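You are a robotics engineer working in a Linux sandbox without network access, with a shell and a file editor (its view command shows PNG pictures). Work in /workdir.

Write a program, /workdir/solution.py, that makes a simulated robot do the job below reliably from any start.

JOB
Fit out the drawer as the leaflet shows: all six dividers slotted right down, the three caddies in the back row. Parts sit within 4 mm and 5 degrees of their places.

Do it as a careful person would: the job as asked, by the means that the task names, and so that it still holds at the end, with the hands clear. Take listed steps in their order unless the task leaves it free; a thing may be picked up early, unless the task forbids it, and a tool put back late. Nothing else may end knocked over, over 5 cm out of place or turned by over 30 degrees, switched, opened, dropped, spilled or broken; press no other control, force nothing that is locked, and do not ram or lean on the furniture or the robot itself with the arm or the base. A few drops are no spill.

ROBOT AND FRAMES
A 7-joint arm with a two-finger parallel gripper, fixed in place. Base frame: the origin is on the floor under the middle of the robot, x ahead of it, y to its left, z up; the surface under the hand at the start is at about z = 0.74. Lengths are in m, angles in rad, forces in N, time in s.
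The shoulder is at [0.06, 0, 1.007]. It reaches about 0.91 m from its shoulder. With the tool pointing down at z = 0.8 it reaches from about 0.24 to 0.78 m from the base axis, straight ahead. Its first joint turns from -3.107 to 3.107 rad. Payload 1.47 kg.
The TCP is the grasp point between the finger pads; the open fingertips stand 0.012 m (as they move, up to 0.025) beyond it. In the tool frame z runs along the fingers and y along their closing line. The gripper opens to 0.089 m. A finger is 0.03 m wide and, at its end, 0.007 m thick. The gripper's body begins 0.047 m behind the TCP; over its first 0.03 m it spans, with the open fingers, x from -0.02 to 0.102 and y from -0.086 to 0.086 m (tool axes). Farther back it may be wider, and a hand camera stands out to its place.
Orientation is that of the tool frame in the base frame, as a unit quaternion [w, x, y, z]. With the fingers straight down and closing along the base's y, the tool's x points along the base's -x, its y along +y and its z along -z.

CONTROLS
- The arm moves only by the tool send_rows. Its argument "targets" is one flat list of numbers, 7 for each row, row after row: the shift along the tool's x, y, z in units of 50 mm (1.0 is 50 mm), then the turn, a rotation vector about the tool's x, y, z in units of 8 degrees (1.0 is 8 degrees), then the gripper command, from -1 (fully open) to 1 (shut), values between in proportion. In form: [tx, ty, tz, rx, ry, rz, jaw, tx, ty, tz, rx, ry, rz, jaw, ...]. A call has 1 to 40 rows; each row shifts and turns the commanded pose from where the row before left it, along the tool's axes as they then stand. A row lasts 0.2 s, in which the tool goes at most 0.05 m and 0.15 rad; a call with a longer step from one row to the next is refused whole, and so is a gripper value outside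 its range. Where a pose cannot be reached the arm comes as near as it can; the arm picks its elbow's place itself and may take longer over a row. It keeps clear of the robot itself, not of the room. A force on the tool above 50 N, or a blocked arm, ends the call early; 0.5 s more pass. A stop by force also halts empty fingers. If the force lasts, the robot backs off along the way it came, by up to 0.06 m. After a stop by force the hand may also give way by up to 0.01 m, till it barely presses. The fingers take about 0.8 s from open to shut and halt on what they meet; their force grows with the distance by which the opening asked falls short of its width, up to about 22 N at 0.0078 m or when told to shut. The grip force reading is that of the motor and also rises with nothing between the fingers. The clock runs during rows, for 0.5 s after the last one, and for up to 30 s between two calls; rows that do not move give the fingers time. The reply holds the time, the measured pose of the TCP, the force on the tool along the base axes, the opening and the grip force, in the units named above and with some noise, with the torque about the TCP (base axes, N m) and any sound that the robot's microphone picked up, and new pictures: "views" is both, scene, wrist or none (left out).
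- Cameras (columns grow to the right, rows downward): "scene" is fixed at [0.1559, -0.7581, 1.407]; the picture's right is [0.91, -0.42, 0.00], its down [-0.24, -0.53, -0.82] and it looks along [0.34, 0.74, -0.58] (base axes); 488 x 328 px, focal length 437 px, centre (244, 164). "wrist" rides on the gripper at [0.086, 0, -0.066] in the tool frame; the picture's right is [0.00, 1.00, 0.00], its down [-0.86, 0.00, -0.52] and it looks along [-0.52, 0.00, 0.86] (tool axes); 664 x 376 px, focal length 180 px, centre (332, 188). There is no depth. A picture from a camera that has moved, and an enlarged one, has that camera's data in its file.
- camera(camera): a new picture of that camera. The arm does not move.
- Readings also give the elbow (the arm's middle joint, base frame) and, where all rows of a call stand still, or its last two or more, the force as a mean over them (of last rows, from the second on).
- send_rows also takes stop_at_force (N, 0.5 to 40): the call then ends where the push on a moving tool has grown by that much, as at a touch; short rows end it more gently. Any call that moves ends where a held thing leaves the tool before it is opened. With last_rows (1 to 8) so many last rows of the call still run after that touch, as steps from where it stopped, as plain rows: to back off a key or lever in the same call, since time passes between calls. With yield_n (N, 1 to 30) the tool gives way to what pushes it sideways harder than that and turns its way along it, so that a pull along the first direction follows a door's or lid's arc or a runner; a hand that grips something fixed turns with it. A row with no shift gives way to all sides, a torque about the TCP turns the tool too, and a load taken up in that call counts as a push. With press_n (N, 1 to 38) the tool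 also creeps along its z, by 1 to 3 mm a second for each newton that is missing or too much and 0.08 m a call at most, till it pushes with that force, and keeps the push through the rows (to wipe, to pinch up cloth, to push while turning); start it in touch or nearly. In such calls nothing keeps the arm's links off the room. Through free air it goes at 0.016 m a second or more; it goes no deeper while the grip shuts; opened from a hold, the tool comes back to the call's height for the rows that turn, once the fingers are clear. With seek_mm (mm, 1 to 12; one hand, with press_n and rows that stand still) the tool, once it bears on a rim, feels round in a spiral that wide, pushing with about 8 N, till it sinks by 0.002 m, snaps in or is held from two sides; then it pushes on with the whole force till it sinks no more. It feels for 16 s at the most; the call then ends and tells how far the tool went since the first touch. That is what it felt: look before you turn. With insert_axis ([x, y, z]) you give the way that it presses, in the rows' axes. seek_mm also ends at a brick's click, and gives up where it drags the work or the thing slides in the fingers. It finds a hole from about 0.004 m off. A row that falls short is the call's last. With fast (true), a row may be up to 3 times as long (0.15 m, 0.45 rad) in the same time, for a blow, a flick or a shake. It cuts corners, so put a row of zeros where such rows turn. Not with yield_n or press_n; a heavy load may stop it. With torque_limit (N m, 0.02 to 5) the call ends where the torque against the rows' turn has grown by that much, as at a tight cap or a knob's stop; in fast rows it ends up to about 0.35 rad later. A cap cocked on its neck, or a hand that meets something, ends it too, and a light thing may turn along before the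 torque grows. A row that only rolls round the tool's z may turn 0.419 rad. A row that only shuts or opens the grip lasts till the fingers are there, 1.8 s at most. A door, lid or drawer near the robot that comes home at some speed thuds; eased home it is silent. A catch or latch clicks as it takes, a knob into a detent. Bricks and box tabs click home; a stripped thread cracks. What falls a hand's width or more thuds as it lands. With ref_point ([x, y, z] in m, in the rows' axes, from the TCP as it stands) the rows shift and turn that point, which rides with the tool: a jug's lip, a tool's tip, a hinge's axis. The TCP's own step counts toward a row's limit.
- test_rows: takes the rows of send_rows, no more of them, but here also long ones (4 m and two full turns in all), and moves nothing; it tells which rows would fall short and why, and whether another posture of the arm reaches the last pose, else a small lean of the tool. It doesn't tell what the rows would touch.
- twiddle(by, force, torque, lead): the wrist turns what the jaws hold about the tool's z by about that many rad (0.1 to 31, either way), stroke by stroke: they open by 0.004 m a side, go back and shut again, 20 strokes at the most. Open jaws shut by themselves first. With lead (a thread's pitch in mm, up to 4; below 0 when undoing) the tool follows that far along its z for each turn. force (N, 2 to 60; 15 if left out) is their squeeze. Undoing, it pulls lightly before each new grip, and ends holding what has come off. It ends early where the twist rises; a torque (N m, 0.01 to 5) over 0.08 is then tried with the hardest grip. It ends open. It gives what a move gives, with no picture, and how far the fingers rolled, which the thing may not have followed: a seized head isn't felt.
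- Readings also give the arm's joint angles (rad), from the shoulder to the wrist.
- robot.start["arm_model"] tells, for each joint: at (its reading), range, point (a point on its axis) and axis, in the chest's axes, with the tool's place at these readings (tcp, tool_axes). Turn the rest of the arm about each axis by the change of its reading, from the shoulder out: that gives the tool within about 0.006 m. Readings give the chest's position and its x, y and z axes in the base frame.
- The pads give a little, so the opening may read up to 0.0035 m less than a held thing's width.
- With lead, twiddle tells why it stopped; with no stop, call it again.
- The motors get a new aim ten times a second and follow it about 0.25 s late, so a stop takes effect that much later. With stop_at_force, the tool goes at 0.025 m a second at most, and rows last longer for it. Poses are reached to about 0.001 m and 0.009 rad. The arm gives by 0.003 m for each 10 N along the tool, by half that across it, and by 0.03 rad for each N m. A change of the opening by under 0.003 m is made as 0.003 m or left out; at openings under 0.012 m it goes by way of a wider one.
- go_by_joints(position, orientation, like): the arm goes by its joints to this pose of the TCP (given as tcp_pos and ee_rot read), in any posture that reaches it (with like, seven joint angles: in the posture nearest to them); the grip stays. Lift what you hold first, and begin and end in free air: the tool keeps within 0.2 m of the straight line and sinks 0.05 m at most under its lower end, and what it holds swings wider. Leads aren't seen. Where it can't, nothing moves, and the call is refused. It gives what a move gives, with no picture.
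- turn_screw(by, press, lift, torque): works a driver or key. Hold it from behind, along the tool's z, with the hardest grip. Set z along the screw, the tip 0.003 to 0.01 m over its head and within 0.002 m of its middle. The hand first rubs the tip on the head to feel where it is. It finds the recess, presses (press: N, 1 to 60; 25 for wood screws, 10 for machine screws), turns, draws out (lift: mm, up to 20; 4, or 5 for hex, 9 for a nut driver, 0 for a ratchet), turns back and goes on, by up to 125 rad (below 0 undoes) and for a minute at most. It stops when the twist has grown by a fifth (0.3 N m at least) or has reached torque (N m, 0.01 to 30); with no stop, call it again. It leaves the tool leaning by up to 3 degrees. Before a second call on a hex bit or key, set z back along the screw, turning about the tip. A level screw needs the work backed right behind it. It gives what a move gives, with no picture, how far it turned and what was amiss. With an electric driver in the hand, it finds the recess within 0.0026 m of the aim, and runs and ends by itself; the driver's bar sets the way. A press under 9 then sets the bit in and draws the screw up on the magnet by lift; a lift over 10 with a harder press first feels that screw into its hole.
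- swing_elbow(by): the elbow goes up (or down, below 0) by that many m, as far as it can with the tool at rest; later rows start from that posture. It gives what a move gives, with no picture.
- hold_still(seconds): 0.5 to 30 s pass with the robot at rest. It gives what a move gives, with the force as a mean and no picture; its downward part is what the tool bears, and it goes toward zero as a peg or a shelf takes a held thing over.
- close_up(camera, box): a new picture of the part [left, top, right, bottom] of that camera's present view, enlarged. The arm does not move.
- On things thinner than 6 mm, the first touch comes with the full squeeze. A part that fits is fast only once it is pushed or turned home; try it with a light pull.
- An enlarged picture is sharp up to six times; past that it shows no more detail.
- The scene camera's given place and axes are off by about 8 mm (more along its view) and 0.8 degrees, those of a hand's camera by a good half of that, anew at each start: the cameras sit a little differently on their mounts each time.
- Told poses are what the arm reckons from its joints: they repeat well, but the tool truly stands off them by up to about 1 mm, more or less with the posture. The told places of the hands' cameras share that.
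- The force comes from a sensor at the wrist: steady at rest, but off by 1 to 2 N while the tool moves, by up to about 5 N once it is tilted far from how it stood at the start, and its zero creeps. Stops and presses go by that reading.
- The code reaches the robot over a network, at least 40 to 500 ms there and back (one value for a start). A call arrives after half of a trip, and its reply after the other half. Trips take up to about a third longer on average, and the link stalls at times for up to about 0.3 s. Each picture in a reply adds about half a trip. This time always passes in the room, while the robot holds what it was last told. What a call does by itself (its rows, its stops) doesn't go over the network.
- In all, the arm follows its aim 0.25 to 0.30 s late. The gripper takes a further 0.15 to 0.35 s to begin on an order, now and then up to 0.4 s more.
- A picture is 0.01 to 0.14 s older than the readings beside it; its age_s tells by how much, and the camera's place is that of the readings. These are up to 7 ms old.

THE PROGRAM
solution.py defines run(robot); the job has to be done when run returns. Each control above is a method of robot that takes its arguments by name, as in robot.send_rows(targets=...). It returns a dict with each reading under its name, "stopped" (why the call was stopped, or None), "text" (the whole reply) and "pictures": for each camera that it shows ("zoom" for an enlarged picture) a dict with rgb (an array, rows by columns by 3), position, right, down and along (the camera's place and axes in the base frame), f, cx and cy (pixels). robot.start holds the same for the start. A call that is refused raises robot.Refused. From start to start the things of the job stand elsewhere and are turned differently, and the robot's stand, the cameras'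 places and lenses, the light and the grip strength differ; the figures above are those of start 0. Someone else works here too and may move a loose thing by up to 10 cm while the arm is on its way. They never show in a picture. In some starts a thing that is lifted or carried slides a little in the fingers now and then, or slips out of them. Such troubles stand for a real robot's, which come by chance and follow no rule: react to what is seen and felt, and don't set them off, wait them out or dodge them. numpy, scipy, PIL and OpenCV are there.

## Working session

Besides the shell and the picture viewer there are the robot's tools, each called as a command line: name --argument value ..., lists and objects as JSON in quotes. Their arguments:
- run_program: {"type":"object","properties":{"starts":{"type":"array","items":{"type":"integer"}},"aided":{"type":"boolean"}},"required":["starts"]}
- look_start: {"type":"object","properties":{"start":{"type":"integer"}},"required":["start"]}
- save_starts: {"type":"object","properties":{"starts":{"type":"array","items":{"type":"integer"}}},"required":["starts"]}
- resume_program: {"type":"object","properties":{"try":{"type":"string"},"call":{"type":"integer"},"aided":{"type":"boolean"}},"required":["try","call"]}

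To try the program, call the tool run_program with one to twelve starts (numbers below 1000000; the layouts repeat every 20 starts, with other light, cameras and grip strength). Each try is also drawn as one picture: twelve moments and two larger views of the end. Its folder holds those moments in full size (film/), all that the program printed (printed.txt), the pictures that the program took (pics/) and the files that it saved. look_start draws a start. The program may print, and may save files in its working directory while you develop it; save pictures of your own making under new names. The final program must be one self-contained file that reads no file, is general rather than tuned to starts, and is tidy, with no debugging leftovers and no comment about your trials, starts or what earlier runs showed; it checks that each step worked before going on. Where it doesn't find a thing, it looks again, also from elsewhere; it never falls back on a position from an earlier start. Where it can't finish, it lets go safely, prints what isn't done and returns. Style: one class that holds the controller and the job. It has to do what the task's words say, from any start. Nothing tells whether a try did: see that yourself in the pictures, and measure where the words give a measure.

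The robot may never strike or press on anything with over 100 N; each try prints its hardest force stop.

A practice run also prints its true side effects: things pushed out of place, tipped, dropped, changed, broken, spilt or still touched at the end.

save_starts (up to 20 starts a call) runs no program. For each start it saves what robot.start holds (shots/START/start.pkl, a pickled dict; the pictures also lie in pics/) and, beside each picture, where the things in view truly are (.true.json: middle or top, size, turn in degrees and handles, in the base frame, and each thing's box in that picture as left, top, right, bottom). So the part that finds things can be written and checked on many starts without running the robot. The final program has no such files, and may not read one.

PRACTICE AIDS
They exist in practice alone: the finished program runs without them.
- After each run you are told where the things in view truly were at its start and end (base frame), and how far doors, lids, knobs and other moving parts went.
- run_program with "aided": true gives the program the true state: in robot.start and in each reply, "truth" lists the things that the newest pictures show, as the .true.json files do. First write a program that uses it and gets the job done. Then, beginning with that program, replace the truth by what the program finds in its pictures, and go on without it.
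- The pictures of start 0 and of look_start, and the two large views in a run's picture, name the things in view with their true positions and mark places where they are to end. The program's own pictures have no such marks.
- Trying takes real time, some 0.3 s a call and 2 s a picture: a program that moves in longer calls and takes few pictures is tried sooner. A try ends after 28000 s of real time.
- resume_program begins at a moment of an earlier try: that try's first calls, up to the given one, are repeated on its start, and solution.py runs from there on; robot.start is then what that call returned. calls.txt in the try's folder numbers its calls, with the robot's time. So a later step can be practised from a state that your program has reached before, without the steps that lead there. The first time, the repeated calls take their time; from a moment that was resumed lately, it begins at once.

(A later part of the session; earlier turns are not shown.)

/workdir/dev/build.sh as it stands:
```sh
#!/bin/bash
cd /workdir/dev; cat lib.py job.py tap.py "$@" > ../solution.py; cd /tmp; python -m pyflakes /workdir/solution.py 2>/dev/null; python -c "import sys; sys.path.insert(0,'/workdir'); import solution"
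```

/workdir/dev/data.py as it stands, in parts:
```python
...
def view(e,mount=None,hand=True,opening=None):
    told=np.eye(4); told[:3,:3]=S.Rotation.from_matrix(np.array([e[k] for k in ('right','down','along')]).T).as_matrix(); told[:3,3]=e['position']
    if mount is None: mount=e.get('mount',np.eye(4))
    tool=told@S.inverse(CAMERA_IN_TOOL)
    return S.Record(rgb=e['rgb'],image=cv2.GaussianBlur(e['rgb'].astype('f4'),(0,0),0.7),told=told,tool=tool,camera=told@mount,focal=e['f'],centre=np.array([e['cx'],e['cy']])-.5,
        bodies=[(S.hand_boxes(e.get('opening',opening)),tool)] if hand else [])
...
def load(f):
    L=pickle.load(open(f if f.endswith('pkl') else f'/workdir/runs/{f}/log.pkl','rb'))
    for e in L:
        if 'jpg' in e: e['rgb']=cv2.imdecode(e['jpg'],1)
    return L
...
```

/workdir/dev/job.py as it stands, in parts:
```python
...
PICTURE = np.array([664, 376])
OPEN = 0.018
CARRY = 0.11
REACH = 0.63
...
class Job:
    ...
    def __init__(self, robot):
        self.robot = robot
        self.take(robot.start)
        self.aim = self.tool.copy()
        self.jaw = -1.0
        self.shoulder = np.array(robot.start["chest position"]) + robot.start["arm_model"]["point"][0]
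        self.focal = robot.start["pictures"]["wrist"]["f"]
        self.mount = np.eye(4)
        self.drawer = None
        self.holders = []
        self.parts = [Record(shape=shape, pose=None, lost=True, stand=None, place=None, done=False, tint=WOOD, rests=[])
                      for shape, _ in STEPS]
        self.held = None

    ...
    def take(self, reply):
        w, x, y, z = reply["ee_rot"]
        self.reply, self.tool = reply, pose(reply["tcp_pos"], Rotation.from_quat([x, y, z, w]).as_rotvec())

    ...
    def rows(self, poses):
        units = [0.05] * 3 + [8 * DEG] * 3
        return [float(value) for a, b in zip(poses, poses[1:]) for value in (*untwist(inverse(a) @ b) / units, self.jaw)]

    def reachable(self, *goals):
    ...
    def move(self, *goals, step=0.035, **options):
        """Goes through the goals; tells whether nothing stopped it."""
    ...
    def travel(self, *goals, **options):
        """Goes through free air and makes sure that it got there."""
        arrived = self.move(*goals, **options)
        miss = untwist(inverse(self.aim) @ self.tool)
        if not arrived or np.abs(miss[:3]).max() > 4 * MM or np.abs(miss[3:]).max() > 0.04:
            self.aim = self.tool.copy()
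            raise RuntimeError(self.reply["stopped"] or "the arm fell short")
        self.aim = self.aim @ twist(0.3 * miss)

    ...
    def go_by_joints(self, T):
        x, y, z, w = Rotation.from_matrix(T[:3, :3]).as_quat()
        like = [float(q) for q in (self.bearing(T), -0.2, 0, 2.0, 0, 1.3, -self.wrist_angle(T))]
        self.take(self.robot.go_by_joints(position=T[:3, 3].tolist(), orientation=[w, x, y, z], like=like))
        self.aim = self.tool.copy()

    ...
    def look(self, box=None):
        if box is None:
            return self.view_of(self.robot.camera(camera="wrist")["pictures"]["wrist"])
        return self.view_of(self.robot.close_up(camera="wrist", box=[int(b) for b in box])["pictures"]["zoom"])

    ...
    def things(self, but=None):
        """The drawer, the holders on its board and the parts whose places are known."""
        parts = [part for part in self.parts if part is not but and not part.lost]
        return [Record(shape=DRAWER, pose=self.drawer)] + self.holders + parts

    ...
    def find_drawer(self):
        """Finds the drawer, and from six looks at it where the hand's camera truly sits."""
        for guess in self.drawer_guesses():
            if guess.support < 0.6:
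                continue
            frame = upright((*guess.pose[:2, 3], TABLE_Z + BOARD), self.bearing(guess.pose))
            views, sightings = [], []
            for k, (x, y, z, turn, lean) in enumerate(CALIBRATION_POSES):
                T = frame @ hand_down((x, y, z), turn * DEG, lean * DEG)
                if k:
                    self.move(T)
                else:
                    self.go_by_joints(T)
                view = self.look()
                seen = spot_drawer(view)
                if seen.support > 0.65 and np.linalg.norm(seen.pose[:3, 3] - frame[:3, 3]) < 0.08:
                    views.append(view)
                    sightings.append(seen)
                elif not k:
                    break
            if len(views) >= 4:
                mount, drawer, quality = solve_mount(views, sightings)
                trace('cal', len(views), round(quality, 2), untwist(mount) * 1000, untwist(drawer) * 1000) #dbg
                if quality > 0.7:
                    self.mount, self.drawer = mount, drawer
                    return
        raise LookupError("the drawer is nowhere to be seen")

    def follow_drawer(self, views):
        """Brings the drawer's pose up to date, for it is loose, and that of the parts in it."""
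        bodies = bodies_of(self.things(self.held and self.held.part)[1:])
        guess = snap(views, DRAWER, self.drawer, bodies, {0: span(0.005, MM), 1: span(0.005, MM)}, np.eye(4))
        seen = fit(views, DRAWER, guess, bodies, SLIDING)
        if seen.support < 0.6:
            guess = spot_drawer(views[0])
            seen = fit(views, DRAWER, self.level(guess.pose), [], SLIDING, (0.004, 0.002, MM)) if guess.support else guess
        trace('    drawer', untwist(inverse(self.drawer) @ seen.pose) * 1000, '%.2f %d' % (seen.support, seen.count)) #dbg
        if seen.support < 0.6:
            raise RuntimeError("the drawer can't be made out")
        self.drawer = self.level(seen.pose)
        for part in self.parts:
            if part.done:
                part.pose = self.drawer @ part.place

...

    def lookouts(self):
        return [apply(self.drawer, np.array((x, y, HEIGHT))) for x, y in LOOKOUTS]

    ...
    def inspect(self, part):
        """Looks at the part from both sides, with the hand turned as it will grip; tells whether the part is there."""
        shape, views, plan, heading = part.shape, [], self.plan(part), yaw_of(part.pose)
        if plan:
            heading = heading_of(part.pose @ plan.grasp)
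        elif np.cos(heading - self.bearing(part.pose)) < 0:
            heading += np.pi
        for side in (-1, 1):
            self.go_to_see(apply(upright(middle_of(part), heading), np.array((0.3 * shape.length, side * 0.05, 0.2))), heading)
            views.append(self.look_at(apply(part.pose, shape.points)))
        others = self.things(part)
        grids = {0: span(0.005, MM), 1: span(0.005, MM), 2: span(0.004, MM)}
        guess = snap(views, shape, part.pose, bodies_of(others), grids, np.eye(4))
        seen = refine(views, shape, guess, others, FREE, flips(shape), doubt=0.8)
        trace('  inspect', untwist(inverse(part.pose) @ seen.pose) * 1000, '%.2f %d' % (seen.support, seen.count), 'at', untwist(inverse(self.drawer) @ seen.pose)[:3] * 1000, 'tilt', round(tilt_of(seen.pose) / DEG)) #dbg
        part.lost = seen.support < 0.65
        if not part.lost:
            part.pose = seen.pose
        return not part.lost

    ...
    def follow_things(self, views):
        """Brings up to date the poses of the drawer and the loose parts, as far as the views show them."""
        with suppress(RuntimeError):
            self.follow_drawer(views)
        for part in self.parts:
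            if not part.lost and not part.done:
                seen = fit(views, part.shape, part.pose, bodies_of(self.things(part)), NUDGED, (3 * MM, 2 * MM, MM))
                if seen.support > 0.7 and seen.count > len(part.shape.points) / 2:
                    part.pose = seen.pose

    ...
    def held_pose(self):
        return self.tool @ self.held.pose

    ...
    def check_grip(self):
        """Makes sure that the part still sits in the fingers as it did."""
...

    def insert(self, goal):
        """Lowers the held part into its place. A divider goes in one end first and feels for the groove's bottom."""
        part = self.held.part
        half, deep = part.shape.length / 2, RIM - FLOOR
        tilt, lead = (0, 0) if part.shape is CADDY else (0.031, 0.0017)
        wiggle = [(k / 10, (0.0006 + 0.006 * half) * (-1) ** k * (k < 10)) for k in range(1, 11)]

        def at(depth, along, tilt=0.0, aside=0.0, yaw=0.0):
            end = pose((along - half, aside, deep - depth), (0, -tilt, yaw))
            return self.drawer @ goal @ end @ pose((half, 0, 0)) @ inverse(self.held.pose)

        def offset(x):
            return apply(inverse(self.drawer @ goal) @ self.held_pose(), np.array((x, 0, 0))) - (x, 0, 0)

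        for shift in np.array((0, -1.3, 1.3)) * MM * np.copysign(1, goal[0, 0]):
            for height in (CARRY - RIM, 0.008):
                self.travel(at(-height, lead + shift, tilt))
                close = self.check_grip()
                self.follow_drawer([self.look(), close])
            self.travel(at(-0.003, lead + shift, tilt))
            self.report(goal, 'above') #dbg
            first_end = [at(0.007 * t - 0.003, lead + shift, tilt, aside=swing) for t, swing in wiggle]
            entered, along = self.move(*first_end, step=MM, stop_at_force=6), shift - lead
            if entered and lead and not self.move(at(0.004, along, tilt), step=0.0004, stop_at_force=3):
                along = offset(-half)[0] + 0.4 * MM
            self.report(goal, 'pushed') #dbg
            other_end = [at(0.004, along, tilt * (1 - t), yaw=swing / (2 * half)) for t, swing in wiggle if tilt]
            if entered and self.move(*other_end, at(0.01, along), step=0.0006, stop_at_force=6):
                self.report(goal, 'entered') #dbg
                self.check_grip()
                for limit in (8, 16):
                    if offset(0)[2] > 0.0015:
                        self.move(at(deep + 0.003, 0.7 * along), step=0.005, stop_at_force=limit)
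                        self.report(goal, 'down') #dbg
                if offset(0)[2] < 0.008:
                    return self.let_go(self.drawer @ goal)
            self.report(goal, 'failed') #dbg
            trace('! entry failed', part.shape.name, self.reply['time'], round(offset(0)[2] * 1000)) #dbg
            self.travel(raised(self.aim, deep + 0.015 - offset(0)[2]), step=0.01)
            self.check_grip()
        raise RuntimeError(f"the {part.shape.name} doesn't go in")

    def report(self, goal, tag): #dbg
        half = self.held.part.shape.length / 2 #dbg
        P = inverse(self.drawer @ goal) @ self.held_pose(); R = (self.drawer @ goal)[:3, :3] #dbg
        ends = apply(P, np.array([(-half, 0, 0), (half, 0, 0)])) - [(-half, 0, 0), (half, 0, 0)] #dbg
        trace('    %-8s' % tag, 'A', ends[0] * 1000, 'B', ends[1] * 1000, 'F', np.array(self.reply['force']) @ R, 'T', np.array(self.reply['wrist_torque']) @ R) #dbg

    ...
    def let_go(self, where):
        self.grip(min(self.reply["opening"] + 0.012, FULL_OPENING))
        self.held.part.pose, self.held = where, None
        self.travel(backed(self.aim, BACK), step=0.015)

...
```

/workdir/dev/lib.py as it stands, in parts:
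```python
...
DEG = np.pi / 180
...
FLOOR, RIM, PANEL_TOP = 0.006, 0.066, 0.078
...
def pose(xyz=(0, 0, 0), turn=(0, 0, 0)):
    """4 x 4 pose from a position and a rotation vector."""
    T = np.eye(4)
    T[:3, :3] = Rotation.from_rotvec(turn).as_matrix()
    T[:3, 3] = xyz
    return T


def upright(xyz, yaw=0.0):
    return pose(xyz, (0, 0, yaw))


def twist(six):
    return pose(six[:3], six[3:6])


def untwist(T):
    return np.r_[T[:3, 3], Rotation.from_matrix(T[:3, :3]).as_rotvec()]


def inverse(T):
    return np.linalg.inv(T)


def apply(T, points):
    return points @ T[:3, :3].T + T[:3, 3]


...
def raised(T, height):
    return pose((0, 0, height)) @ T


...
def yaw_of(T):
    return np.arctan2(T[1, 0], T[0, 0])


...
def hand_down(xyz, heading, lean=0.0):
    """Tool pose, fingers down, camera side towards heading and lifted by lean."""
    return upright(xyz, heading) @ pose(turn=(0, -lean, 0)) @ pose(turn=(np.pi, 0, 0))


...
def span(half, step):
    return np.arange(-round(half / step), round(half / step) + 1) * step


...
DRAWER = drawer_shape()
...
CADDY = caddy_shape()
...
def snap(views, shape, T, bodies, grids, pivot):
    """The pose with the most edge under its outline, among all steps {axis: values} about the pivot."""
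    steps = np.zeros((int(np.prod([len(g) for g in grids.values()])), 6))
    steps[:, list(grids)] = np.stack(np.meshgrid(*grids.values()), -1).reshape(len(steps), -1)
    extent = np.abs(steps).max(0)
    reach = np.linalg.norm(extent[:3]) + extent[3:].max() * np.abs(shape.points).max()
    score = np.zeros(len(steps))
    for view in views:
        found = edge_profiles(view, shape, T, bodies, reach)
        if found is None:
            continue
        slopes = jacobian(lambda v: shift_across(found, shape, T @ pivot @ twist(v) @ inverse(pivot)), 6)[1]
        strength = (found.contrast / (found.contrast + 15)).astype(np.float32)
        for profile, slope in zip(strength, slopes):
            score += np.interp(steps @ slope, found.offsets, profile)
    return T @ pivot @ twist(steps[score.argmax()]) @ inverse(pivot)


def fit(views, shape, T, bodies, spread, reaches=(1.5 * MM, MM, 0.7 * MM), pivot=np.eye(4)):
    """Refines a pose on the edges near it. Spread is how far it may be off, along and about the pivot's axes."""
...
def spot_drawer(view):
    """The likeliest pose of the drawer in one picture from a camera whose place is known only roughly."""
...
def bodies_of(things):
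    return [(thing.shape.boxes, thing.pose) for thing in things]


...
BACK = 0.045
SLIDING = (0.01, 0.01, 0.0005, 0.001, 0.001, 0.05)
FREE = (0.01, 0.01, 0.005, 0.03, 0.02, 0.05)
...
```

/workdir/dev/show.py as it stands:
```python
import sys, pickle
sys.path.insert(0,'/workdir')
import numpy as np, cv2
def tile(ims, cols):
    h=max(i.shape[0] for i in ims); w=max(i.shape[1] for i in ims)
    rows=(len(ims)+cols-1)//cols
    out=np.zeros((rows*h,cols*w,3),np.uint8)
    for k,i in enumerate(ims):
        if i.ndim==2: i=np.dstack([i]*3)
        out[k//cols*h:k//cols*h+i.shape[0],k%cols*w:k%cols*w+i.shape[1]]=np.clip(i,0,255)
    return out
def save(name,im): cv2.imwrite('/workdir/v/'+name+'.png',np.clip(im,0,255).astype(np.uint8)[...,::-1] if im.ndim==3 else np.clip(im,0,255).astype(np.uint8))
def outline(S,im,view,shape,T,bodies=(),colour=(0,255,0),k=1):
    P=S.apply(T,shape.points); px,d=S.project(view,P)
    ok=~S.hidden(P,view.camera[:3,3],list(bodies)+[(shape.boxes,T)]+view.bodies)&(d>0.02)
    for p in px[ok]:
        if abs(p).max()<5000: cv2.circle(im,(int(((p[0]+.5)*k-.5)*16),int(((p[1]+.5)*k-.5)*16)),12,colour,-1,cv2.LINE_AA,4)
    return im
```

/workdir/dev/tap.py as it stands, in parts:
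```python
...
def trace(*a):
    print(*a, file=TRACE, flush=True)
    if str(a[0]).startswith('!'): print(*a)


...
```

```bash
cd /workdir/dev; cat > t18.py <<'E'
from data import *
BY={s.name:s for s in S.SHAPES}
MM=S.MM
def fd(views,D,bodies,z=0,spread=S.SLIDING,reaches=(1.5*MM,MM,0.7*MM)):
    g=S.snap(views,S.DRAWER,D,bodies,{0:S.span(0.006,MM),1:S.span(0.006,MM),2:S.span(z,MM)},np.eye(4))
    return S.fit(views,S.DRAWER,g,bodies,spread,reaches)
for run in sys.argv[1:]:
    L=load(run); print(run); n=0
    for i,e in enumerate(L):
        if e['tag'].endswith('insert') and e['held'] and i<165:
            views=[view(e),view(L[i-1])]
            held=(BY[e['held'][0]].boxes,e['tool']@e['held'][1])
            parts=[(BY[n].boxes,p) for n,p in e['parts'] if p is not None and abs((S.inverse(e['drawer'])@p)[1,3])<0.12]
            D=e['drawer']; D0=L[20]['drawer']
            b=fd(views,D,parts+[held]); c=fd(views,D,parts+[held],0.003); d=fd(views,D,parts+[held],0.003,(0.01,0.01,0.003,0.005,0.005,0.05))
            f=lambda r:'%5.1f %5.1f %5.1f %4.1f %4.1f %5.1f s%.2f'%(*(S.untwist(S.inverse(D0)@r.pose)*1000),r.support)
            print(i,e['held'][0][:5],f(b),'|',f(c),'|',f(d))
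E
python t18.py 026_start24
```

```text
026_start24
17 long    0.2   0.4   0.2 -0.5  0.1   0.4 s0.97 |   0.2   0.4   0.2 -0.5  0.1   0.4 s0.97 |   0.2   0.5   0.2 -1.4  0.4   0.4 s0.97
19 long    0.0  -0.0   0.1 -0.0 -0.0  -0.0 s0.98 |   0.0  -0.0   0.1 -0.0 -0.0  -0.0 s0.98 |   0.0  -0.0   0.1  0.1 -0.1  -0.0 s0.98
28 long    0.3   0.3   0.6 -0.1  0.2   1.1 s0.94 |   0.3   0.3   0.6 -0.1  0.2   1.1 s0.94 |   0.2   0.3   0.6 -0.7  0.6   1.1 s0.94
30 long    0.1   0.0   0.3 -0.1 -0.1   0.7 s0.99 |   0.1   0.0   0.3 -0.1 -0.1   0.7 s0.99 |   0.2   0.1   0.3 -0.5 -0.3   0.8 s0.99
39 full-   0.4  -1.9  -0.2  1.8 -0.0  -0.3 s0.85 |   0.4  -1.9  -0.2  1.8 -0.0  -0.3 s0.85 |   0.4  -1.7  -0.3  4.7  1.1  -0.4 s0.86
41 full-   0.2  -2.4   0.1  1.3  0.3  -0.0 s0.81 |   0.2  -2.4   0.1  1.3  0.3  -0.0 s0.81 |   0.2  -2.3  -0.1  4.0  2.9   0.3 s0.87
50 middl   1.2   1.3   0.2 -0.4  0.2   0.7 s0.80 |   1.2   1.3   0.2 -0.4  0.2   0.7 s0.80 |   1.3   1.2   0.2 -1.3  2.6   0.9 s0.80
52 middl   0.7   0.8   0.1 -0.1  0.2   0.2 s0.82 |   0.7   0.8   0.1 -0.1  0.2   0.2 s0.82 |   0.8   0.8   0.1 -0.3  3.0   0.4 s0.84
61 short   1.0   1.0  -0.2 -0.1  1.3   0.5 s0.87 |   1.0   1.0  -0.2 -0.1  1.3   0.5 s0.87 |   1.1   0.9   0.1 -0.5  6.1   1.5 s0.91
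63 short   1.0   1.2  -0.2 -0.1  1.0   0.1 s0.84 |   1.0   1.2  -0.2 -0.1  1.0   0.1 s0.84 |   1.3   1.2   0.3 -0.1  8.8   1.6 s0.93
72 short   0.9  -0.1   1.9  0.9 -0.8   0.8 s0.91 |   0.9   0.0   2.0  1.5 -0.4   0.2 s0.92 |   1.0   0.1   2.3  5.6 -1.1   0.4 s0.95
74 short   0.7  -0.7   1.6  0.5 -0.3   2.7 s0.88 |   0.8  -0.4   1.7  1.1  0.0   1.5 s0.90 |   0.8  -0.4   1.9  4.0 -0.1   0.8 s0.91
81 short   1.0  -0.0   1.7  0.9 -0.9   0.8 s0.91 |   1.0   0.1   1.9  1.4 -0.5   0.3 s0.93 |   1.0   0.1   2.1  5.2 -1.6   0.8 s0.95
83 short   0.3  -0.6   1.5  0.5 -0.3   3.6 s0.86 |   0.5  -0.3   1.8  1.2 -0.2   1.8 s0.90 |   0.5  -0.2   1.9  4.7 -1.1   1.0 s0.91
98 caddy   0.5  -0.1  -0.4 -0.0  0.0   1.4 s0.97 |   0.5  -0.1  -0.4 -0.0  0.0   1.4 s0.97 |   0.4  -0.2  -0.7 -2.5 -0.3   2.1 s0.96
100 caddy   0.2  -0.0  -0.2  0.0  0.1   1.1 s0.96 |   0.2  -0.0  -0.2  0.0  0.1   1.1 s0.96 |   0.2  -0.0  -0.3 -1.0 -0.1   1.4 s0.96
109 caddy   0.1  -0.0  -0.1  0.2  0.2   1.1 s0.97 |   0.1  -0.0  -0.1  0.2  0.2   1.1 s0.97 |   0.0  -0.1  -0.1  1.6  0.8   0.6 s0.97
111 caddy  -0.0  -0.1  -0.1  0.1  0.3   1.1 s0.97 |  -0.0  -0.1  -0.1  0.1  0.3   1.1 s0.97 |  -0.1  -0.1  -0.1  0.8  1.0   0.9 s0.97
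126 caddy   0.1   3.4   0.6  0.0 -0.3   3.1 s0.89 |   0.9   0.2   3.1 -0.1 -0.5   2.8 s0.96 |   1.2   0.3   3.0 -0.2 -3.8   2.5 s0.94
128 caddy   0.0   4.6   0.6  0.0 -0.6   2.7 s0.79 |   1.0   0.6   3.1 -0.2 -0.8   2.4 s0.95 |   1.3   0.7   3.0 -1.2 -3.9   2.8 s0.95
131 caddy   0.5   2.7   1.1  0.3 -0.1   4.6 s0.89 |   1.2   0.5   2.9 -0.2 -0.7   2.9 s0.96 |   1.4   0.5   2.9 -0.8 -3.6   3.1 s0.96
133 caddy   0.0   4.1   0.8  0.1 -0.7   3.3 s0.80 |   0.9   0.5   3.1 -0.2 -0.9   2.9 s0.94 |   1.3   0.5   3.1 -1.7 -4.2   3.5 s0.94
141 caddy   0.5   3.0   1.0  0.3 -0.0   3.9 s0.88 |   1.1   0.6   2.9 -0.1 -0.6   3.1 s0.94 |   1.4   0.7   2.8  0.0 -3.7   3.0 s0.95
143 caddy   0.1   4.4   0.6  0.1 -0.3   2.8 s0.82 |   0.9   1.1   2.6  0.1 -0.4   3.1 s0.90 |   1.4   0.3   3.1 -1.5 -3.3   3.5 s0.93
150 caddy   0.3   3.4   0.9  0.2 -0.1   4.7 s0.85 |   1.1   0.4   3.2  0.0 -0.6   3.5 s0.94 |   1.4   0.5   3.2 -0.2 -3.8   3.6 s0.94
152 caddy   0.1   4.6   0.4  0.0 -0.2   3.4 s0.81 |   0.9   0.7   2.7  0.2 -0.5   3.2 s0.94 |   1.2   0.6   2.8 -1.2 -3.0   3.8 s0.94
155 caddy   0.6   3.4   0.8  0.2 -0.2   4.4 s0.86 |   1.3   0.6   3.0 -0.1 -0.7   3.5 s0.95 |   1.6   0.7   2.9 -0.4 -4.0   3.5 s0.96
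157 caddy  -0.3   6.2  -0.1 -0.2 -0.2   2.7 s0.88 |   0.9   0.5   3.3 -0.1 -0.5   2.7 s0.94 |   1.2   0.5   3.3 -2.0 -3.2   3.6 s0.95
160 caddy   0.6   3.2   0.8  0.2 -0.1   5.3 s0.87 |   1.3   0.5   2.9  0.2 -0.7   4.2 s0.96 |   1.6   0.4   3.1 -1.7 -3.3   4.7 s0.96
162 caddy  -0.1   6.1  -0.1 -0.3 -0.2   2.7 s0.85 |   1.1   0.4   3.2 -0.1 -0.4   2.9 s0.94 |   1.4   0.4   3.2 -1.5 -3.0   3.5 s0.95
```

```bash
cd /workdir/dev; cat > exp5.py <<'E'

def MAIN(job):
    r=job.robot
    T=hand_down((0.5,0.1,0.95),0.3); job.go_by_joints(T); job.move(T)
    def e(tag): trace(tag, untwist(inverse(job.aim)@job.tool)*1000, job.reply['force'], job.reply['time'])
    e('start')
    for k in range(5): job.take(r.hold_still(seconds=1.0)); e('hold')
    for k in range(5): job.take(r.send_rows(targets=[0.]*6+[job.jaw],views='none')); e('zero')
    for k in range(8): job.move(raised(job.aim,-0.0003)); e('0.3mm')
    for k in range(8): job.move(raised(job.aim,-0.002)); e('2mm')
    for k in range(8): job.move(raised(job.aim,0.002),step=0.0004,stop_at_force=6); e('2mm stop')
    for k in range(8): job.move(raised(job.aim,0.02*(-1)**k)); e('20mm')
    for k in range(8): job.move(raised(job.aim,0.02*(-1)**k),raised(job.aim,0.02*(-1)**k),raised(job.aim,0.02*(-1)**k),raised(job.aim,0.02*(-1)**k)); e('20mm+3')
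    for k in range(6):
        a=job.aim; ok=job.move(*[a@pose((0,0.0013*(-1)**i,0.0007*i)) for i in range(10)],a,step=MM,stop_at_force=3); e('wig %s'%ok)
E
./build.sh exp5.py
```

```text
(no output)
```

run_program --starts '[21]'

```text
start 21: the program ran to its end; ended at 109 s after 58 calls; force stops 0; side effects: none; picture: runs/027_start21/film.png
truly, at the start (base frame, m): long divider middle [0.267, 0.511, 0.777], turned 45.0 degrees; long divider middle [0.295, 0.483, 0.777], turned 45.0 degrees; full-width divider middle [0.324, 0.454, 0.777], turned 45.0 degrees; middle divider middle [0.59, 0.188, 0.777], turned 45.0 degrees; short divider middle [0.562, 0.11, 0.777], turned 45.0 degrees; short divider middle [0.668, 0.216, 0.777], turned 45.0 degrees; oak caddy middle [0.575, 0.039, 0.788], turned 45.0 degrees; oak caddy middle [0.657, 0.121, 0.788], turned 45.0 degrees; oak caddy middle [0.739, 0.203, 0.788], turned 45.0 degrees; grooved drawer middle [0.451, 0.317, 0.788], turned -45.0 degrees; parts board middle [0.467, 0.311, 0.751], turned -45.0 degrees
truly, at the end (base frame, m): long divider middle [0.267, 0.511, 0.777], turned 45.0 degrees; long divider middle [0.295, 0.483, 0.777], turned 45.0 degrees; full-width divider middle [0.324, 0.454, 0.777], turned 45.0 degrees; middle divider middle [0.59, 0.188, 0.777], turned 45.0 degrees; short divider middle [0.562, 0.11, 0.777], turned 45.0 degrees; short divider middle [0.668, 0.216, 0.777], turned 45.0 degrees; oak caddy middle [0.575, 0.039, 0.788], turned 45.0 degrees; oak caddy middle [0.657, 0.121, 0.788], turned 45.0 degrees; oak caddy middle [0.739, 0.203, 0.788], turned 45.0 degrees; grooved drawer middle [0.451, 0.317, 0.788], turned -45.0 degrees;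 parts board middle [0.467, 0.311, 0.751], turned -45.0 degrees; orange t-shirt middle [0.789, 0.018, 0.759], its own corners (two of the hem, then the upper outer ends) [[0.807, 0.101, 0.742], [0.828, 0.107, 0.742], [0.851, 0.009, 0.741], [0.868, 0.029, 0.742]], the middle of its top edge [0.729, -0.057, 0.761], 23% lying open
! end: calls 58 pics 0 time 108.6 cpu 0
```

```bash
cd /workdir; cat runs/027_start21/trace.txt | cut -c1-120
```

```text
start [ 0.47 -0.17  0.2   2.28 -1.68 -1.04] [-0.2, -0.2, -0.3] 4.4
hold [ 0.35 -0.1   0.1   2.28 -1.68 -1.04] [-0.1, 0.0, -0.2] 6.0
hold [ 0.38 -0.2   0.1   2.28 -1.68 -1.04] [-0.3, -0.1, -0.3] 7.6
hold [ 0.38 -0.2   0.1   2.28 -1.68 -1.04] [-0.3, 0.0, -0.2] 9.2
hold [ 0.38 -0.2   0.1   2.28 -1.68 -1.04] [-0.2, 0.0, -0.2] 10.8
hold [ 0.38 -0.2   0.1   2.28 -1.68 -1.04] [-0.3, -0.1, -0.2] 12.4
zero [ 0.38 -0.2   0.1   2.28 -1.68 -1.04] [-0.2, -0.1, -0.3] 13.2
zero [ 0.38 -0.2   0.1   2.28 -1.68 -1.04] [-0.2, -0.2, -0.2] 14.0
zero [ 0.47 -0.17  0.1   2.28 -1.68 -1.04] [-0.1, -0.1, -0.3] 14.8
zero [ 0.38 -0.2   0.1   2.28 -1.68 -1.04] [-0.1, -0.2, -0.3] 15.6
zero [ 0.38 -0.2   0.1   2.28 -1.68 -1.04] [-0.3, -0.1, -0.2] 16.4
0.3mm [ 0.38 -0.2  -0.2   2.28 -1.68 -1.04] [-0.2, -0.1, -0.2] 17.2
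0.3mm [ 0.35 -0.1   0.4   2.28 -1.68 -1.04] [-0.2, 0.0, -0.3] 18.0
0.3mm [ 0.35 -0.1   0.1   2.28 -1.68 -1.04] [-0.2, -0.1, -0.2] 18.8
0.3mm [ 0.35 -0.1  -0.2   2.28 -1.68 -1.04] [-0.2, -0.1, -0.2] 19.6
0.3mm [ 0.35 -0.1  -0.5   2.28 -1.68 -1.04] [-0.2, 0.0, -0.2] 20.4
0.3mm [ 0.47 -0.17  0.3   2.28 -1.68 -1.04] [-0.1, -0.1, -0.2] 21.3
0.3mm [ 0.47 -0.17 -0.1   2.28 -1.68 -1.04] [0.0, -0.1, -0.3] 22.1
0.3mm [ 0.47 -0.17 -0.4   2.28 -1.68 -1.04] [0.0, -0.1, -0.2] 22.9
2mm [ 0.66 -0.11  0.1   2.28 -1.68 -1.04] [-0.2, -0.1, 0.0] 23.7
2mm [ 0.53 -0.36  0.4   2.28 -1.68 -1.04] [-0.1, 0.0, -0.1] 24.5
2mm [ 0.47 -0.17  0.4   2.28 -1.68 -1.04] [-0.2, 0.2, -0.2] 25.3
2mm [ 0.53 -0.36  0.5   2.28 -1.68 -1.04] [0.0, 0.0, -0.2] 26.1
2mm [ 0.5  -0.26  0.5   2.28 -1.68 -1.04] [0.2, -0.4, -0.2] 26.9
2mm [ 0.63 -0.33  0.5   2.28 -1.68 -1.04] [0.1, -0.1, -0.1] 27.8
2mm [ 0.76 -0.08  0.3   2.28 -1.68 -1.04] [0.0, -0.2, 0.1] 28.6
2mm [ 0.66 -0.11  0.4   2.28 -1.68 -1.04] [0.0, -0.3, -0.1] 29.4
2mm stop [ 0.65 -0.43  0.    1.98  0.3  -1.04] [0.0, -0.2, -0.4] 31.2
2mm stop [ 0.5  -0.26  0.9   2.28 -1.68 -1.04] [0.0, -0.2, -0.2] 33.0
2mm stop [ 0.72 -0.3   0.8   2.28 -1.68 -1.04] [0.1, -0.4, -0.2] 34.8
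2mm stop [ 0.73  0.02  0.7   2.28 -1.68 -1.04] [0.1, -0.3, -0.1] 36.6
2mm stop [ 0.92  0.07  0.8   1.98  0.3  -1.04] [-0.1, -0.1, -0.1] 38.5
2mm stop [ 0.54 -0.04  1.7   2.28 -1.68 -1.04] [-0.1, -0.1, -0.2] 40.3
2mm stop [ 0.76 -0.08  1.8   1.98  0.3  -1.04] [-0.1, -0.1, -0.2] 42.1
2mm stop [ 0.79 -0.18  1.6   1.98  0.3  -1.04] [0.0, -0.1, -0.1] 43.9
20mm [ 0.85 -0.37  1.1   1.98  0.3  -1.04] [0.0, -0.4, -0.3] 44.7
20mm [ 0.83  0.36  1.1  -2.28  1.68  0.93] [0.6, -0.6, -0.3] 45.5
20mm [ 0.28 -0.23  1.8  -2.57  3.66 -1.04] [0.2, -0.1, -0.1] 46.3
20mm [ 0.95 -0.02  1.   -2.28  1.68 -1.04] [0.0, -0.1, 0.2] 47.1
20mm [ 0.1   0.03  2.   -2.57  3.66 -1.04] [0.2, -0.1, 0.0] 47.9
20mm [ 1.26 -0.03  1.5  -2.28  1.68 -1.04] [0.2, 0.1, 0.2] 48.8
20mm [ 0.   -0.    1.5  -2.57  3.66 -1.04] [0.4, -0.1, -0.2] 49.6
20mm [ 0.76 -0.08  1.7  -2.28  1.68 -1.04] [0.1, -0.1, -0.5] 50.4
20mm+3 [ 0.82  0.05  1.6  -2.28  1.68 -1.04] [0.1, -0.2, -0.1] 51.8
20mm+3 [ 0.29  0.09  2.   -2.28  1.68 -1.04] [0.1, -0.3, -0.1] 53.2
20mm+3 [ 0.78 -0.49  2.1  -2.28  1.68 -1.04] [0.1, -0.1, -0.2] 54.6
20mm+3 [ 0.57 -0.14  1.1  -2.28  1.68 -1.04] [0.1, -0.4, -0.1] 56.1
20mm+3 [ 0.63 -0.33  2.3  -2.28  1.68 -1.04] [0.1, 0.0, -0.3] 57.5
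20mm+3 [ 0.56 -0.45  1.5  -2.28  1.68 -1.04] [0.1, -0.2, -0.1] 58.9
20mm+3 [ 0.57  0.18  1.5  -2.28  1.68 -1.04] [-0.1, -0.2, -0.1] 60.3
20mm+3 [ 0.63 -0.01  1.5  -2.28  1.68 -1.04] [0.2, -0.2, -0.1] 61.7
wig True [ 1.26 -0.34  0.4  -2.57  3.66 -1.04] [0.0, 0.0, -0.1] 69.5
wig True [ 0.76 -0.08 -0.4  -2.57  3.66 -1.04] [0.2, -0.2, -0.2] 77.3
wig True [ 1.21  0.16 -0.8  -2.57  3.66 -1.04] [0.4, -0.2, -0.2] 85.1
wig True [ 0.31 -0.32 -2.1  -2.57  3.66 -1.04] [0.2, -0.1, -0.4] 93.0
wig True [ 0.88 -0.46 -3.2  -2.28  1.68 -1.04] [0.1, 0.0, -0.5] 100.8
wig True [ 0.63 -0.01 -4.1  -2.28  1.68 -1.04] [0.2, -0.1, -0.4] 108.6
! end: calls 58 pics 0 time 108.6 cpu 0
```

```bash
cd /workdir/dev; cat > exp5.py <<'E'

def MAIN(job):
    r=job.robot
    T=hand_down((0.5,0.1,0.95),np.pi/4); job.go_by_joints(T); job.move(T)
    def rows(tag,row,n=40,calls=2):
        a=job.tool.copy()
        for c in range(calls): job.take(r.send_rows(targets=[float(v) for v in (*np.array(row)/([50]*3+[8000*DEG]*3),job.jaw)]*n,views='none'))
        trace(tag,row,'per row',untwist(inverse(a)@job.tool)*1000/n/calls)
    for s in (0.06,0.13,0.24): rows('x',(s,0,0,0,0,0))
    for s in (0.04,0.06,0.14): rows('z',(0,0,s,0,0,0))
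    for s in (0.08,0.15,0.3,0.7,1.3): rows('ry',(0,0,0,0,s,0))
    for s in (0.08,0.3,0.7,1.3): rows('rz',(0,0,0,0,0,s))
    job.aim=job.tool.copy(); job.move(T)
    a=job.tool.copy()
    for k in range(12):
        job.take(r.send_rows(targets=[0,0.3/50,0,0,0,0,job.jaw],views='none')); trace('y',untwist(inverse(a)@job.tool)*1000, job.reply['tcp_pos'])
    a=job.tool.copy()
    for k in range(12):
        job.take(r.send_rows(targets=[0,0,0,0,0,0.002/(8*DEG),job.jaw],views='none')); trace('rz',untwist(inverse(a)@job.tool)*1000, job.reply['ee_rot'])
E
./build.sh exp5.py
```

```text
(no output)
```

run_program --starts '[21]' --aided true

```text
start 21: the program ran to its end; ended at 283 s after 57 calls; force stops 0; side effects: none; picture: runs/028_start21/film.png
truly, at the start (base frame, m): long divider middle [0.267, 0.511, 0.777], turned 45.0 degrees; long divider middle [0.295, 0.483, 0.777], turned 45.0 degrees; full-width divider middle [0.324, 0.454, 0.777], turned 45.0 degrees; middle divider middle [0.59, 0.188, 0.777], turned 45.0 degrees; short divider middle [0.562, 0.11, 0.777], turned 45.0 degrees; short divider middle [0.668, 0.216, 0.777], turned 45.0 degrees; oak caddy middle [0.575, 0.039, 0.788], turned 45.0 degrees; oak caddy middle [0.657, 0.121, 0.788], turned 45.0 degrees; oak caddy middle [0.739, 0.203, 0.788], turned 45.0 degrees; grooved drawer middle [0.451, 0.317, 0.788], turned -45.0 degrees; parts board middle [0.467, 0.311, 0.751], turned -45.0 degrees
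truly, at the end (base frame, m): long divider middle [0.267, 0.511, 0.777], turned 45.0 degrees; long divider middle [0.295, 0.483, 0.777], turned 45.0 degrees; full-width divider middle [0.324, 0.454, 0.777], turned 45.0 degrees; middle divider middle [0.59, 0.188, 0.777], turned 45.0 degrees; short divider middle [0.562, 0.11, 0.777], turned 45.0 degrees; short divider middle [0.668, 0.216, 0.777], turned 45.0 degrees; oak caddy middle [0.575, 0.039, 0.788], turned 45.0 degrees; oak caddy middle [0.657, 0.121, 0.788], turned 45.0 degrees; oak caddy middle [0.739, 0.203, 0.788], turned 45.0 degrees; grooved drawer middle [0.451, 0.317, 0.788], turned -45.0 degrees; parts board middle [0.467, 0.311, 0.751], turned -45.0 degrees; orange t-shirt middle [0.789, 0.018, 0.759], its own corners (two of the hem, then the upper outer ends) [[0.807, 0.101, 0.742], [0.828, 0.107, 0.742], [0.851, 0.009, 0.741], [0.868, 0.029, 0.742]], the middle of its top edge [0.729, -0.057, 0.761], 23% lying open
! end: calls 57 pics 0 time 283.0 cpu 0
```

```bash
cd /workdir; cat runs/028_start21/trace.txt | cut -c1-120
```

```text
x (0.06, 0, 0, 0, 0, 0) per row [ 0.11  0.    0.    0.   -0.    0.01]
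x (0.13, 0, 0, 0, 0, 0) per row [ 0.1   0.01  0.    0.   -0.   -0.  ]
x (0.24, 0, 0, 0, 0, 0) per row [ 0.2  -0.    0.    0.02  0.01  0.  ]
z (0, 0, 0.04, 0, 0, 0) per row [ 0.    0.    0.   -0.02 -0.01 -0.  ]
z (0, 0, 0.06, 0, 0, 0) per row [ 0.   -0.01  0.1   0.   -0.   -0.  ]
z (0, 0, 0.14, 0, 0, 0) per row [-0.    0.    0.1   0.02  0.01  0.  ]
ry (0, 0, 0, 0, 0.08, 0) per row [ 0.    0.    0.   -0.02 -0.01 -0.  ]
ry (0, 0, 0, 0, 0.15, 0) per row [-0.   -0.   -0.    0.01  0.11  0.02]
ry (0, 0, 0, 0, 0.3, 0) per row [-0.01  0.   -0.    0.01  0.44 -0.01]
ry (0, 0, 0, 0, 0.7, 0) per row [ 0.    0.    0.   -0.01  0.67 -0.01]
ry (0, 0, 0, 0, 1.3, 0) per row [-0.   -0.    0.   -0.02  1.22  0.02]
rz (0, 0, 0, 0, 0, 0.08) per row [ 0.  0.  0. -0.  0.  0.]
rz (0, 0, 0, 0, 0, 0.3) per row [-0.   -0.   -0.   -0.03 -0.    0.32]
rz (0, 0, 0, 0, 0, 0.7) per row [ 0.   -0.   -0.    0.02  0.04  0.7 ]
rz (0, 0, 0, 0, 0, 1.3) per row [ 0.   -0.   -0.   -0.02 -0.06  1.25]
y [ 0.63 -0.07  0.4  -1.85 -0.76 -0.  ] [0.5002, 0.1001, 0.9499]
y [ 0.42  0.85  0.3  -1.85 -0.76  2.61] [0.5007, 0.0993, 0.95]
y [ 0.42  0.71  0.3  -1.85 -0.76 -0.  ] [0.5006, 0.0994, 0.95]
y [ 0.42  0.71  0.3  -1.85 -0.76 -0.  ] [0.5006, 0.0994, 0.95]
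y [-0.14  1.98  0.29 -1.85 -0.76 -0.  ] [0.5011, 0.0981, 0.95]
y [ 0.    1.84  0.29 -1.85 -0.76 -0.  ] [0.5011, 0.0983, 0.95]
y [ 0.    1.84  0.19 -1.85 -0.76 -0.  ] [0.5011, 0.0983, 0.9501]
y [ 0.    1.84  0.29 -1.85 -0.76 -0.  ] [0.5011, 0.0983, 0.95]
y [-0.21  3.18  0.39 -1.85 -0.76 -0.  ] [0.5019, 0.0972, 0.9499]
y [-0.14  3.11  0.39 -1.85 -0.76 -0.  ] [0.5019, 0.0973, 0.9499]
y [-0.14  3.11  0.39 -1.85 -0.76 -0.  ] [0.5019, 0.0973, 0.9499]
y [ 0.57  4.1   0.49 -1.85 -0.76 -0.  ] [0.5031, 0.0971, 0.9498]
rz [-0.07 -0.07 -0.    0.   -0.   -0.  ] [-0.001, 0.924, 0.382, 0.001]
rz [-0.07 -0.07 -0.    0.   -0.   -0.  ] [-0.001, 0.924, 0.382, 0.001]
rz [-0.07 -0.07 -0.    0.   -0.   -0.  ] [-0.001, 0.924, 0.382, 0.001]
rz [-0.07 -0.07 -0.    0.   -0.   -0.  ] [-0.001, 0.924, 0.382, 0.001]
rz [-0.07 -0.07 -0.   -0.01  0.    8.92] [-0.001, 0.926, 0.378, 0.001]
rz [-0.07 -0.07 -0.   -0.01  0.    8.92] [-0.001, 0.926, 0.378, 0.001]
rz [-0.07 -0.07 -0.   -0.01  0.    8.92] [-0.001, 0.926, 0.378, 0.001]
rz [-0.07 -0.07 -0.   -0.01  0.    8.92] [-0.001, 0.926, 0.378, 0.001]
rz [-0.14  0.   -0.    0.74 -1.84 17.84] [-0.001, 0.928, 0.374, 0.0]
rz [-0.14  0.    0.1   0.74 -1.84 17.84] [-0.001, 0.928, 0.374, 0.0]
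rz [-0.14  0.    0.1   0.74 -1.84 17.84] [-0.001, 0.928, 0.374, 0.0]
rz [-0.14  0.    0.1   0.74 -1.84 17.84] [-0.001, 0.928, 0.374, 0.0]
! end: calls 57 pics 0 time 283.0 cpu 0
```

```bash
cd /workdir/dev; cp job.py job_v2.py; cp lib.py lib_v2.py; python - <<'E'
import re
j=open('job.py').read(); l=open('lib.py').read()
def rep(s,a,b):
    assert s.count(a)==1,(s.count(a),a); return s.replace(a,b)
j=rep(j,'''        units = [0.05] * 3 + [8 * DEG] * 3
        return [float(value) for a, b in zip(poses, poses[1:]) for value in (*untwist(inverse(a) @ b) / units, self.jaw)]
''','''        """The rows through the poses. Each makes up for the rounding of the one before."""
        now, targets = poses[0], []
        for goal in poses[1:]:
            step = np.round(untwist(inverse(now) @ goal) / ROW_RESOLUTION) * ROW_RESOLUTION
            now, targets = now @ twist(step), targets + (step / ROW_UNITS).tolist() + [self.jaw]
        return targets
''')
j=rep(j,'''OPEN = 0.018
''','''ROW_UNITS = np.array([50 * MM] * 3 + [8 * DEG] * 3)
ROW_RESOLUTION = np.array([0.1 * MM] * 3 + [0.01 * DEG] * 3)
OPEN = 0.018
''')
j=rep(j,"self.aim = self.aim @ twist(0.3 * miss)","self.aim = self.aim @ twist(0.2 * miss)")
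j=rep(j,"        self.drawer = None\n","        self.board = self.drawer = None\n")
j=rep(j,"self.mount, self.drawer = mount, drawer","self.mount, self.board, self.drawer = mount, drawer, drawer")
a=j.index("    def follow_drawer"); b=j.index("    def lookouts")
j=j[:a]+'''    def follow_drawer(self, views, guess=None):
        """Brings the poses of the drawer and of the parts in it up to date; tells whether the views show it.

        The drawer is loose, and the arm's reckoning is off by a different amount in each posture.
        """
        bodies = bodies_of(self.things(self.held and self.held.part)[1:])
        bodies += [(self.held.part.shape.boxes, self.held_pose())] if self.held else []
        offset = inverse(self.board) @ (self.drawer if guess is None else guess)
        guess = self.board @ upright((*offset[:2, 3], 0), yaw_of(offset))
        guess = snap(views, DRAWER, guess, bodies, {0: span(0.006, MM), 1: span(0.006, MM), 2: span(0.004, MM)}, np.eye(4))
        seen = fit(views, DRAWER, guess, bodies, SLIDING)
        trace('    drawer', untwist(inverse(self.board) @ seen.pose) * 1000, '%.2f %d' % (seen.support, seen.count), seen.error[:3] * 1000) #dbg
        if seen.support < 0.65 or seen.error[:3].max() > 0.5 * MM:
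            return False
        self.drawer = seen.pose
        for part in self.parts:
            if part.done:
                part.pose = self.drawer @ part.place
        return True

    def aim_at_drawer(self):
        """Checks the grip and sees where the drawer is, both through the same camera at the same moment."""
        views = self.check_grip(), self.look()
        if not self.follow_drawer(views):
            guess = spot_drawer(views[1])
            if not guess.support or not self.follow_drawer(views, guess.pose):
                raise RuntimeError("the drawer can't be made out")

'''+j[b:]
j=rep(j,'''        with suppress(RuntimeError):
            self.follow_drawer(views)
''','''        self.follow_drawer(views)
''')
j=rep(j,'''        others = self.things(part)
        grids''','''        self.follow_drawer(views)
        others = self.things(part)
        grids''')
a=j.index("    def insert("); b=j.index("    def report")
j=j[:a]+'''    def insert(self, goal):
        """Lowers the held part into its place, wiggling it till it finds the opening.

        A divider goes in one end first and feels for the bottom of that end's groove.
        """
        shape = self.held.part.shape
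        half, deep, wiggle = shape.length / 2, RIM - FLOOR, np.arange(1, 11) / 10
        tilt, lead = (0, 0) if shape is CADDY else (0.031, 0.0017)
        swings = (0.0006 + 0.006 * half) * np.array([1, -1] * 4 + [1, 0])

        def at(depth, along, tilt=0.0, aside=0.0, yaw=0.0):
            end = pose((along - half, aside, deep - depth), (0, -tilt, yaw))
            return self.drawer @ goal @ end @ pose((half, 0, 0)) @ inverse(self.held.pose)

        def offset(x):
            return apply(inverse(self.drawer @ goal) @ self.held_pose(), np.array((x, 0, 0))) - (x, 0, 0)

        def feel(*goals, force=6):
            return self.move(*goals, step=0.0007, stop_at_force=force)

        for along in np.array((0, -1.3, 1.3)) * MM * np.copysign(1, goal[0, 0]):
            for height in (CARRY - RIM, 0.008):
                self.travel(at(-height, along + lead, tilt))
                self.aim_at_drawer()
            self.travel(at(-0.003, along + lead, tilt))
            self.report(goal, 'above') #dbg
            if shape is CADDY:
                feel(*[at(0.009 * t - 0.002, along + 0.0008 * np.cos(25 * t), aside=0.0008 * np.sin(25 * t)) for t in np.linspace(0, 1, 25)])
            else:
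                feel(*[at(0.007 * t - 0.003, along + lead, tilt, aside=swing) for t, swing in zip(wiggle, swings)])
                self.report(goal, 'first') #dbg
                feel(at(0.004, along + lead, tilt))
                along = along - lead if feel(at(0.004, along - lead, tilt), force=3) else offset(-half)[0] + 0.4 * MM
                self.report(goal, 'pushed') #dbg
                feel(*[at(0.004, along, tilt * (1 - t), yaw=swing / shape.length) for t, swing in zip(wiggle, swings)])
            self.report(goal, 'wiggled') #dbg
            if feel(at(0.01, along), force=8):
                self.report(goal, 'entered') #dbg
                self.check_grip()
                for limit in (8, 16):
                    if offset(0)[2] > 0.0015:
                        self.move(at(deep + 0.003, 0.7 * along), step=0.005, stop_at_force=limit)
                        self.report(goal, 'down') #dbg
                if offset(0)[2] < 0.008:
                    return self.let_go(self.drawer @ goal)
            self.report(goal, 'failed') #dbg
            trace('! entry failed', shape.name, self.reply['time'], round(offset(0)[2] * 1000)) #dbg
            self.travel(raised(self.aim, deep + 0.015 - offset(0)[2]), step=0.01)
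            self.check_grip()
        raise RuntimeError(f"the {shape.name} doesn't go in")

'''+j[b:]
l=rep(l,"SLIDING = (0.01, 0.01, 0.0005, 0.001, 0.001, 0.05)","SLIDING = (0.01, 0.01, 0.003, 0.002, 0.002, 0.05)")
l=rep(l,"    score = np.zeros(len(steps))\n","    score = -200 * np.linalg.norm(steps[:, :3], axis=1)\n")
open('job.py','w').write(j); open('lib.py','w').write(l)
E
grep -n "self.level" job.py; ./build.sh; cat drop2.py; cat t14.py; cat mkdrops.py
```

```text
def MAIN(job):
    rng = np.random.default_rng(int(job.robot.start['pictures']['scene']['rgb'].sum()))
    plain, dropped = job.insert, []

    def insert(goal):
        part = job.held.part
        if any(p is part for p in dropped) or rng.random() > P_DROP.get(part.shape.name, 0.6):
            dropped.append(part)
            return plain(goal)
        dropped.append(part)
        end = job.drawer @ goal @ pose((0, 0, CARRY - FLOOR)) @ inverse(job.held.pose)
        poses = job.path([job.aim, end])
        n = int(rng.integers(0, len(poses)))
        poses = (poses + [end, end])[:n + 3]
        jaw = float(1 - 2 * 0.014 / FULL_OPENING)
        rows = [np.r_[untwist(inverse(a) @ b) / ([0.05] * 3 + [8 * DEG] * 3), jaw if i >= n else 1.0] for i, (a, b) in enumerate(zip(poses, poses[1:]))]
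        job.take(job.robot.send_rows(targets=np.ravel(rows).tolist(), views="none")); job.aim = job.tool.copy()
        job.grip(0)
        trace('!DROP', part.shape.name, job.robot.calls, job.reply['time'])
        raise RuntimeError('dropped')
    job.insert = insert
    job.run()


P_DROP = {'short divider': 0.3}
import sys, pickle, time, types, numpy as np, os
os.chdir('/tmp'); sys.path.insert(0,'/workdir'); sys.path.insert(0,'/workdir/dev')
import solution as S
S.trace=lambda *a: print('     ',*a)
BY={s.name:s for s in S.SHAPES}
D=pickle.load(open('/workdir/dev/drops.pkl','rb')); P=pickle.load(open('/workdir/dev/dropposes.pkl','rb'))
sel=[int(a) for a in sys.argv[1:]]
def make(k):
    d=D[k]; e=d['es'][0]; name,spot=e['note']; sh=BY[name]
    j=S.Job.__new__(S.Job); j.drawer=e['drawer']; j.holders=d['holders']; j.held=None; j.shoulder=np.array([0.06,0,1.007]); j.aim=j.tool=e['tool']
    j.parts=[S.Record(shape=BY[n],pose=T,lost=T is None,stand=T,place=None,rests=[]) for n,T in e['parts']]
    for i,p in enumerate([p for p in j.parts if p.shape is S.CADDY]): p.stand=j.drawer@S.upright((-0.128+0.116*i,-0.284,0),np.pi/2)
    part=[p for p in j.parts if p.lost and p.shape is sh][-1]; part.pose=P[k]; part.lost=False
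    j.reachable=lambda *g: True
    places=[pl for s,pl in S.STEPS if s is sh and not any(not p.lost and p is not part and np.linalg.norm(p.pose[:3,3]-(j.drawer@pl)[:3,3])<0.01 for p in j.parts)]
    return j,part,(places or [pl for s,pl in S.STEPS if s is sh])[0]
if __name__=='__main__':
  for k in sel or sorted(P):
    if k==3: continue
    j,part,place=make(k)
    part.place=place; L=S.inverse(j.drawer)@part.pose
    print(k,part.shape.name,'mid',np.round(S.apply(S.inverse(j.drawer),S.middle_of(part))*1000),'x',L[:3,0],'z',L[:3,2])
    for n in range(4):
        t=time.time()
        if j.plan(part): break
        r=j.plan_rescue(part)
        if not r: print('      NO WAY %.1fs'%(time.time()-t)); break
        part.pose=r[1]; part.rests.append(r[1])
from data import *
D=[]
for run in sorted(glob.glob('../runs/019_*')):
    L=[e for e in load(run.split('/')[-1]) if e.get('note')]
    for i in range(0,len(L),3):
        es=L[i:i+3]
        for e in es: e.pop('rgb')
        D.append(dict(run=run.split('/')[-1],es=es))
L=load('018_start6')[-3:]
for e in L:
    e.pop('rgb'); e['note']=('caddy',np.array([0.33,-0.27,0.78])); e['parts']=[(n,(None if n=='caddy' and P[1,3]<-0.15 else P)) for n,P in e['parts']]
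D.append(dict(run='018_start6',es=L))
pickle.dump(D,open('drops.pkl','wb'))
ims=[]
for k,d in enumerate(D):
    e=d['es'][0]; im=cv2.imdecode(e['jpg'],1); im=cv2.resize(im,(400,226),interpolation=cv2.INTER_AREA)
    cv2.putText(im,'%d %s'%(k,e['note'][0][:6]),(3,16),0,0.6,(255,255,0),2); ims.append(im)
print(len(D)); save('a',tile(ims[:16],4)); save('b',tile(ims[16:],4))
```

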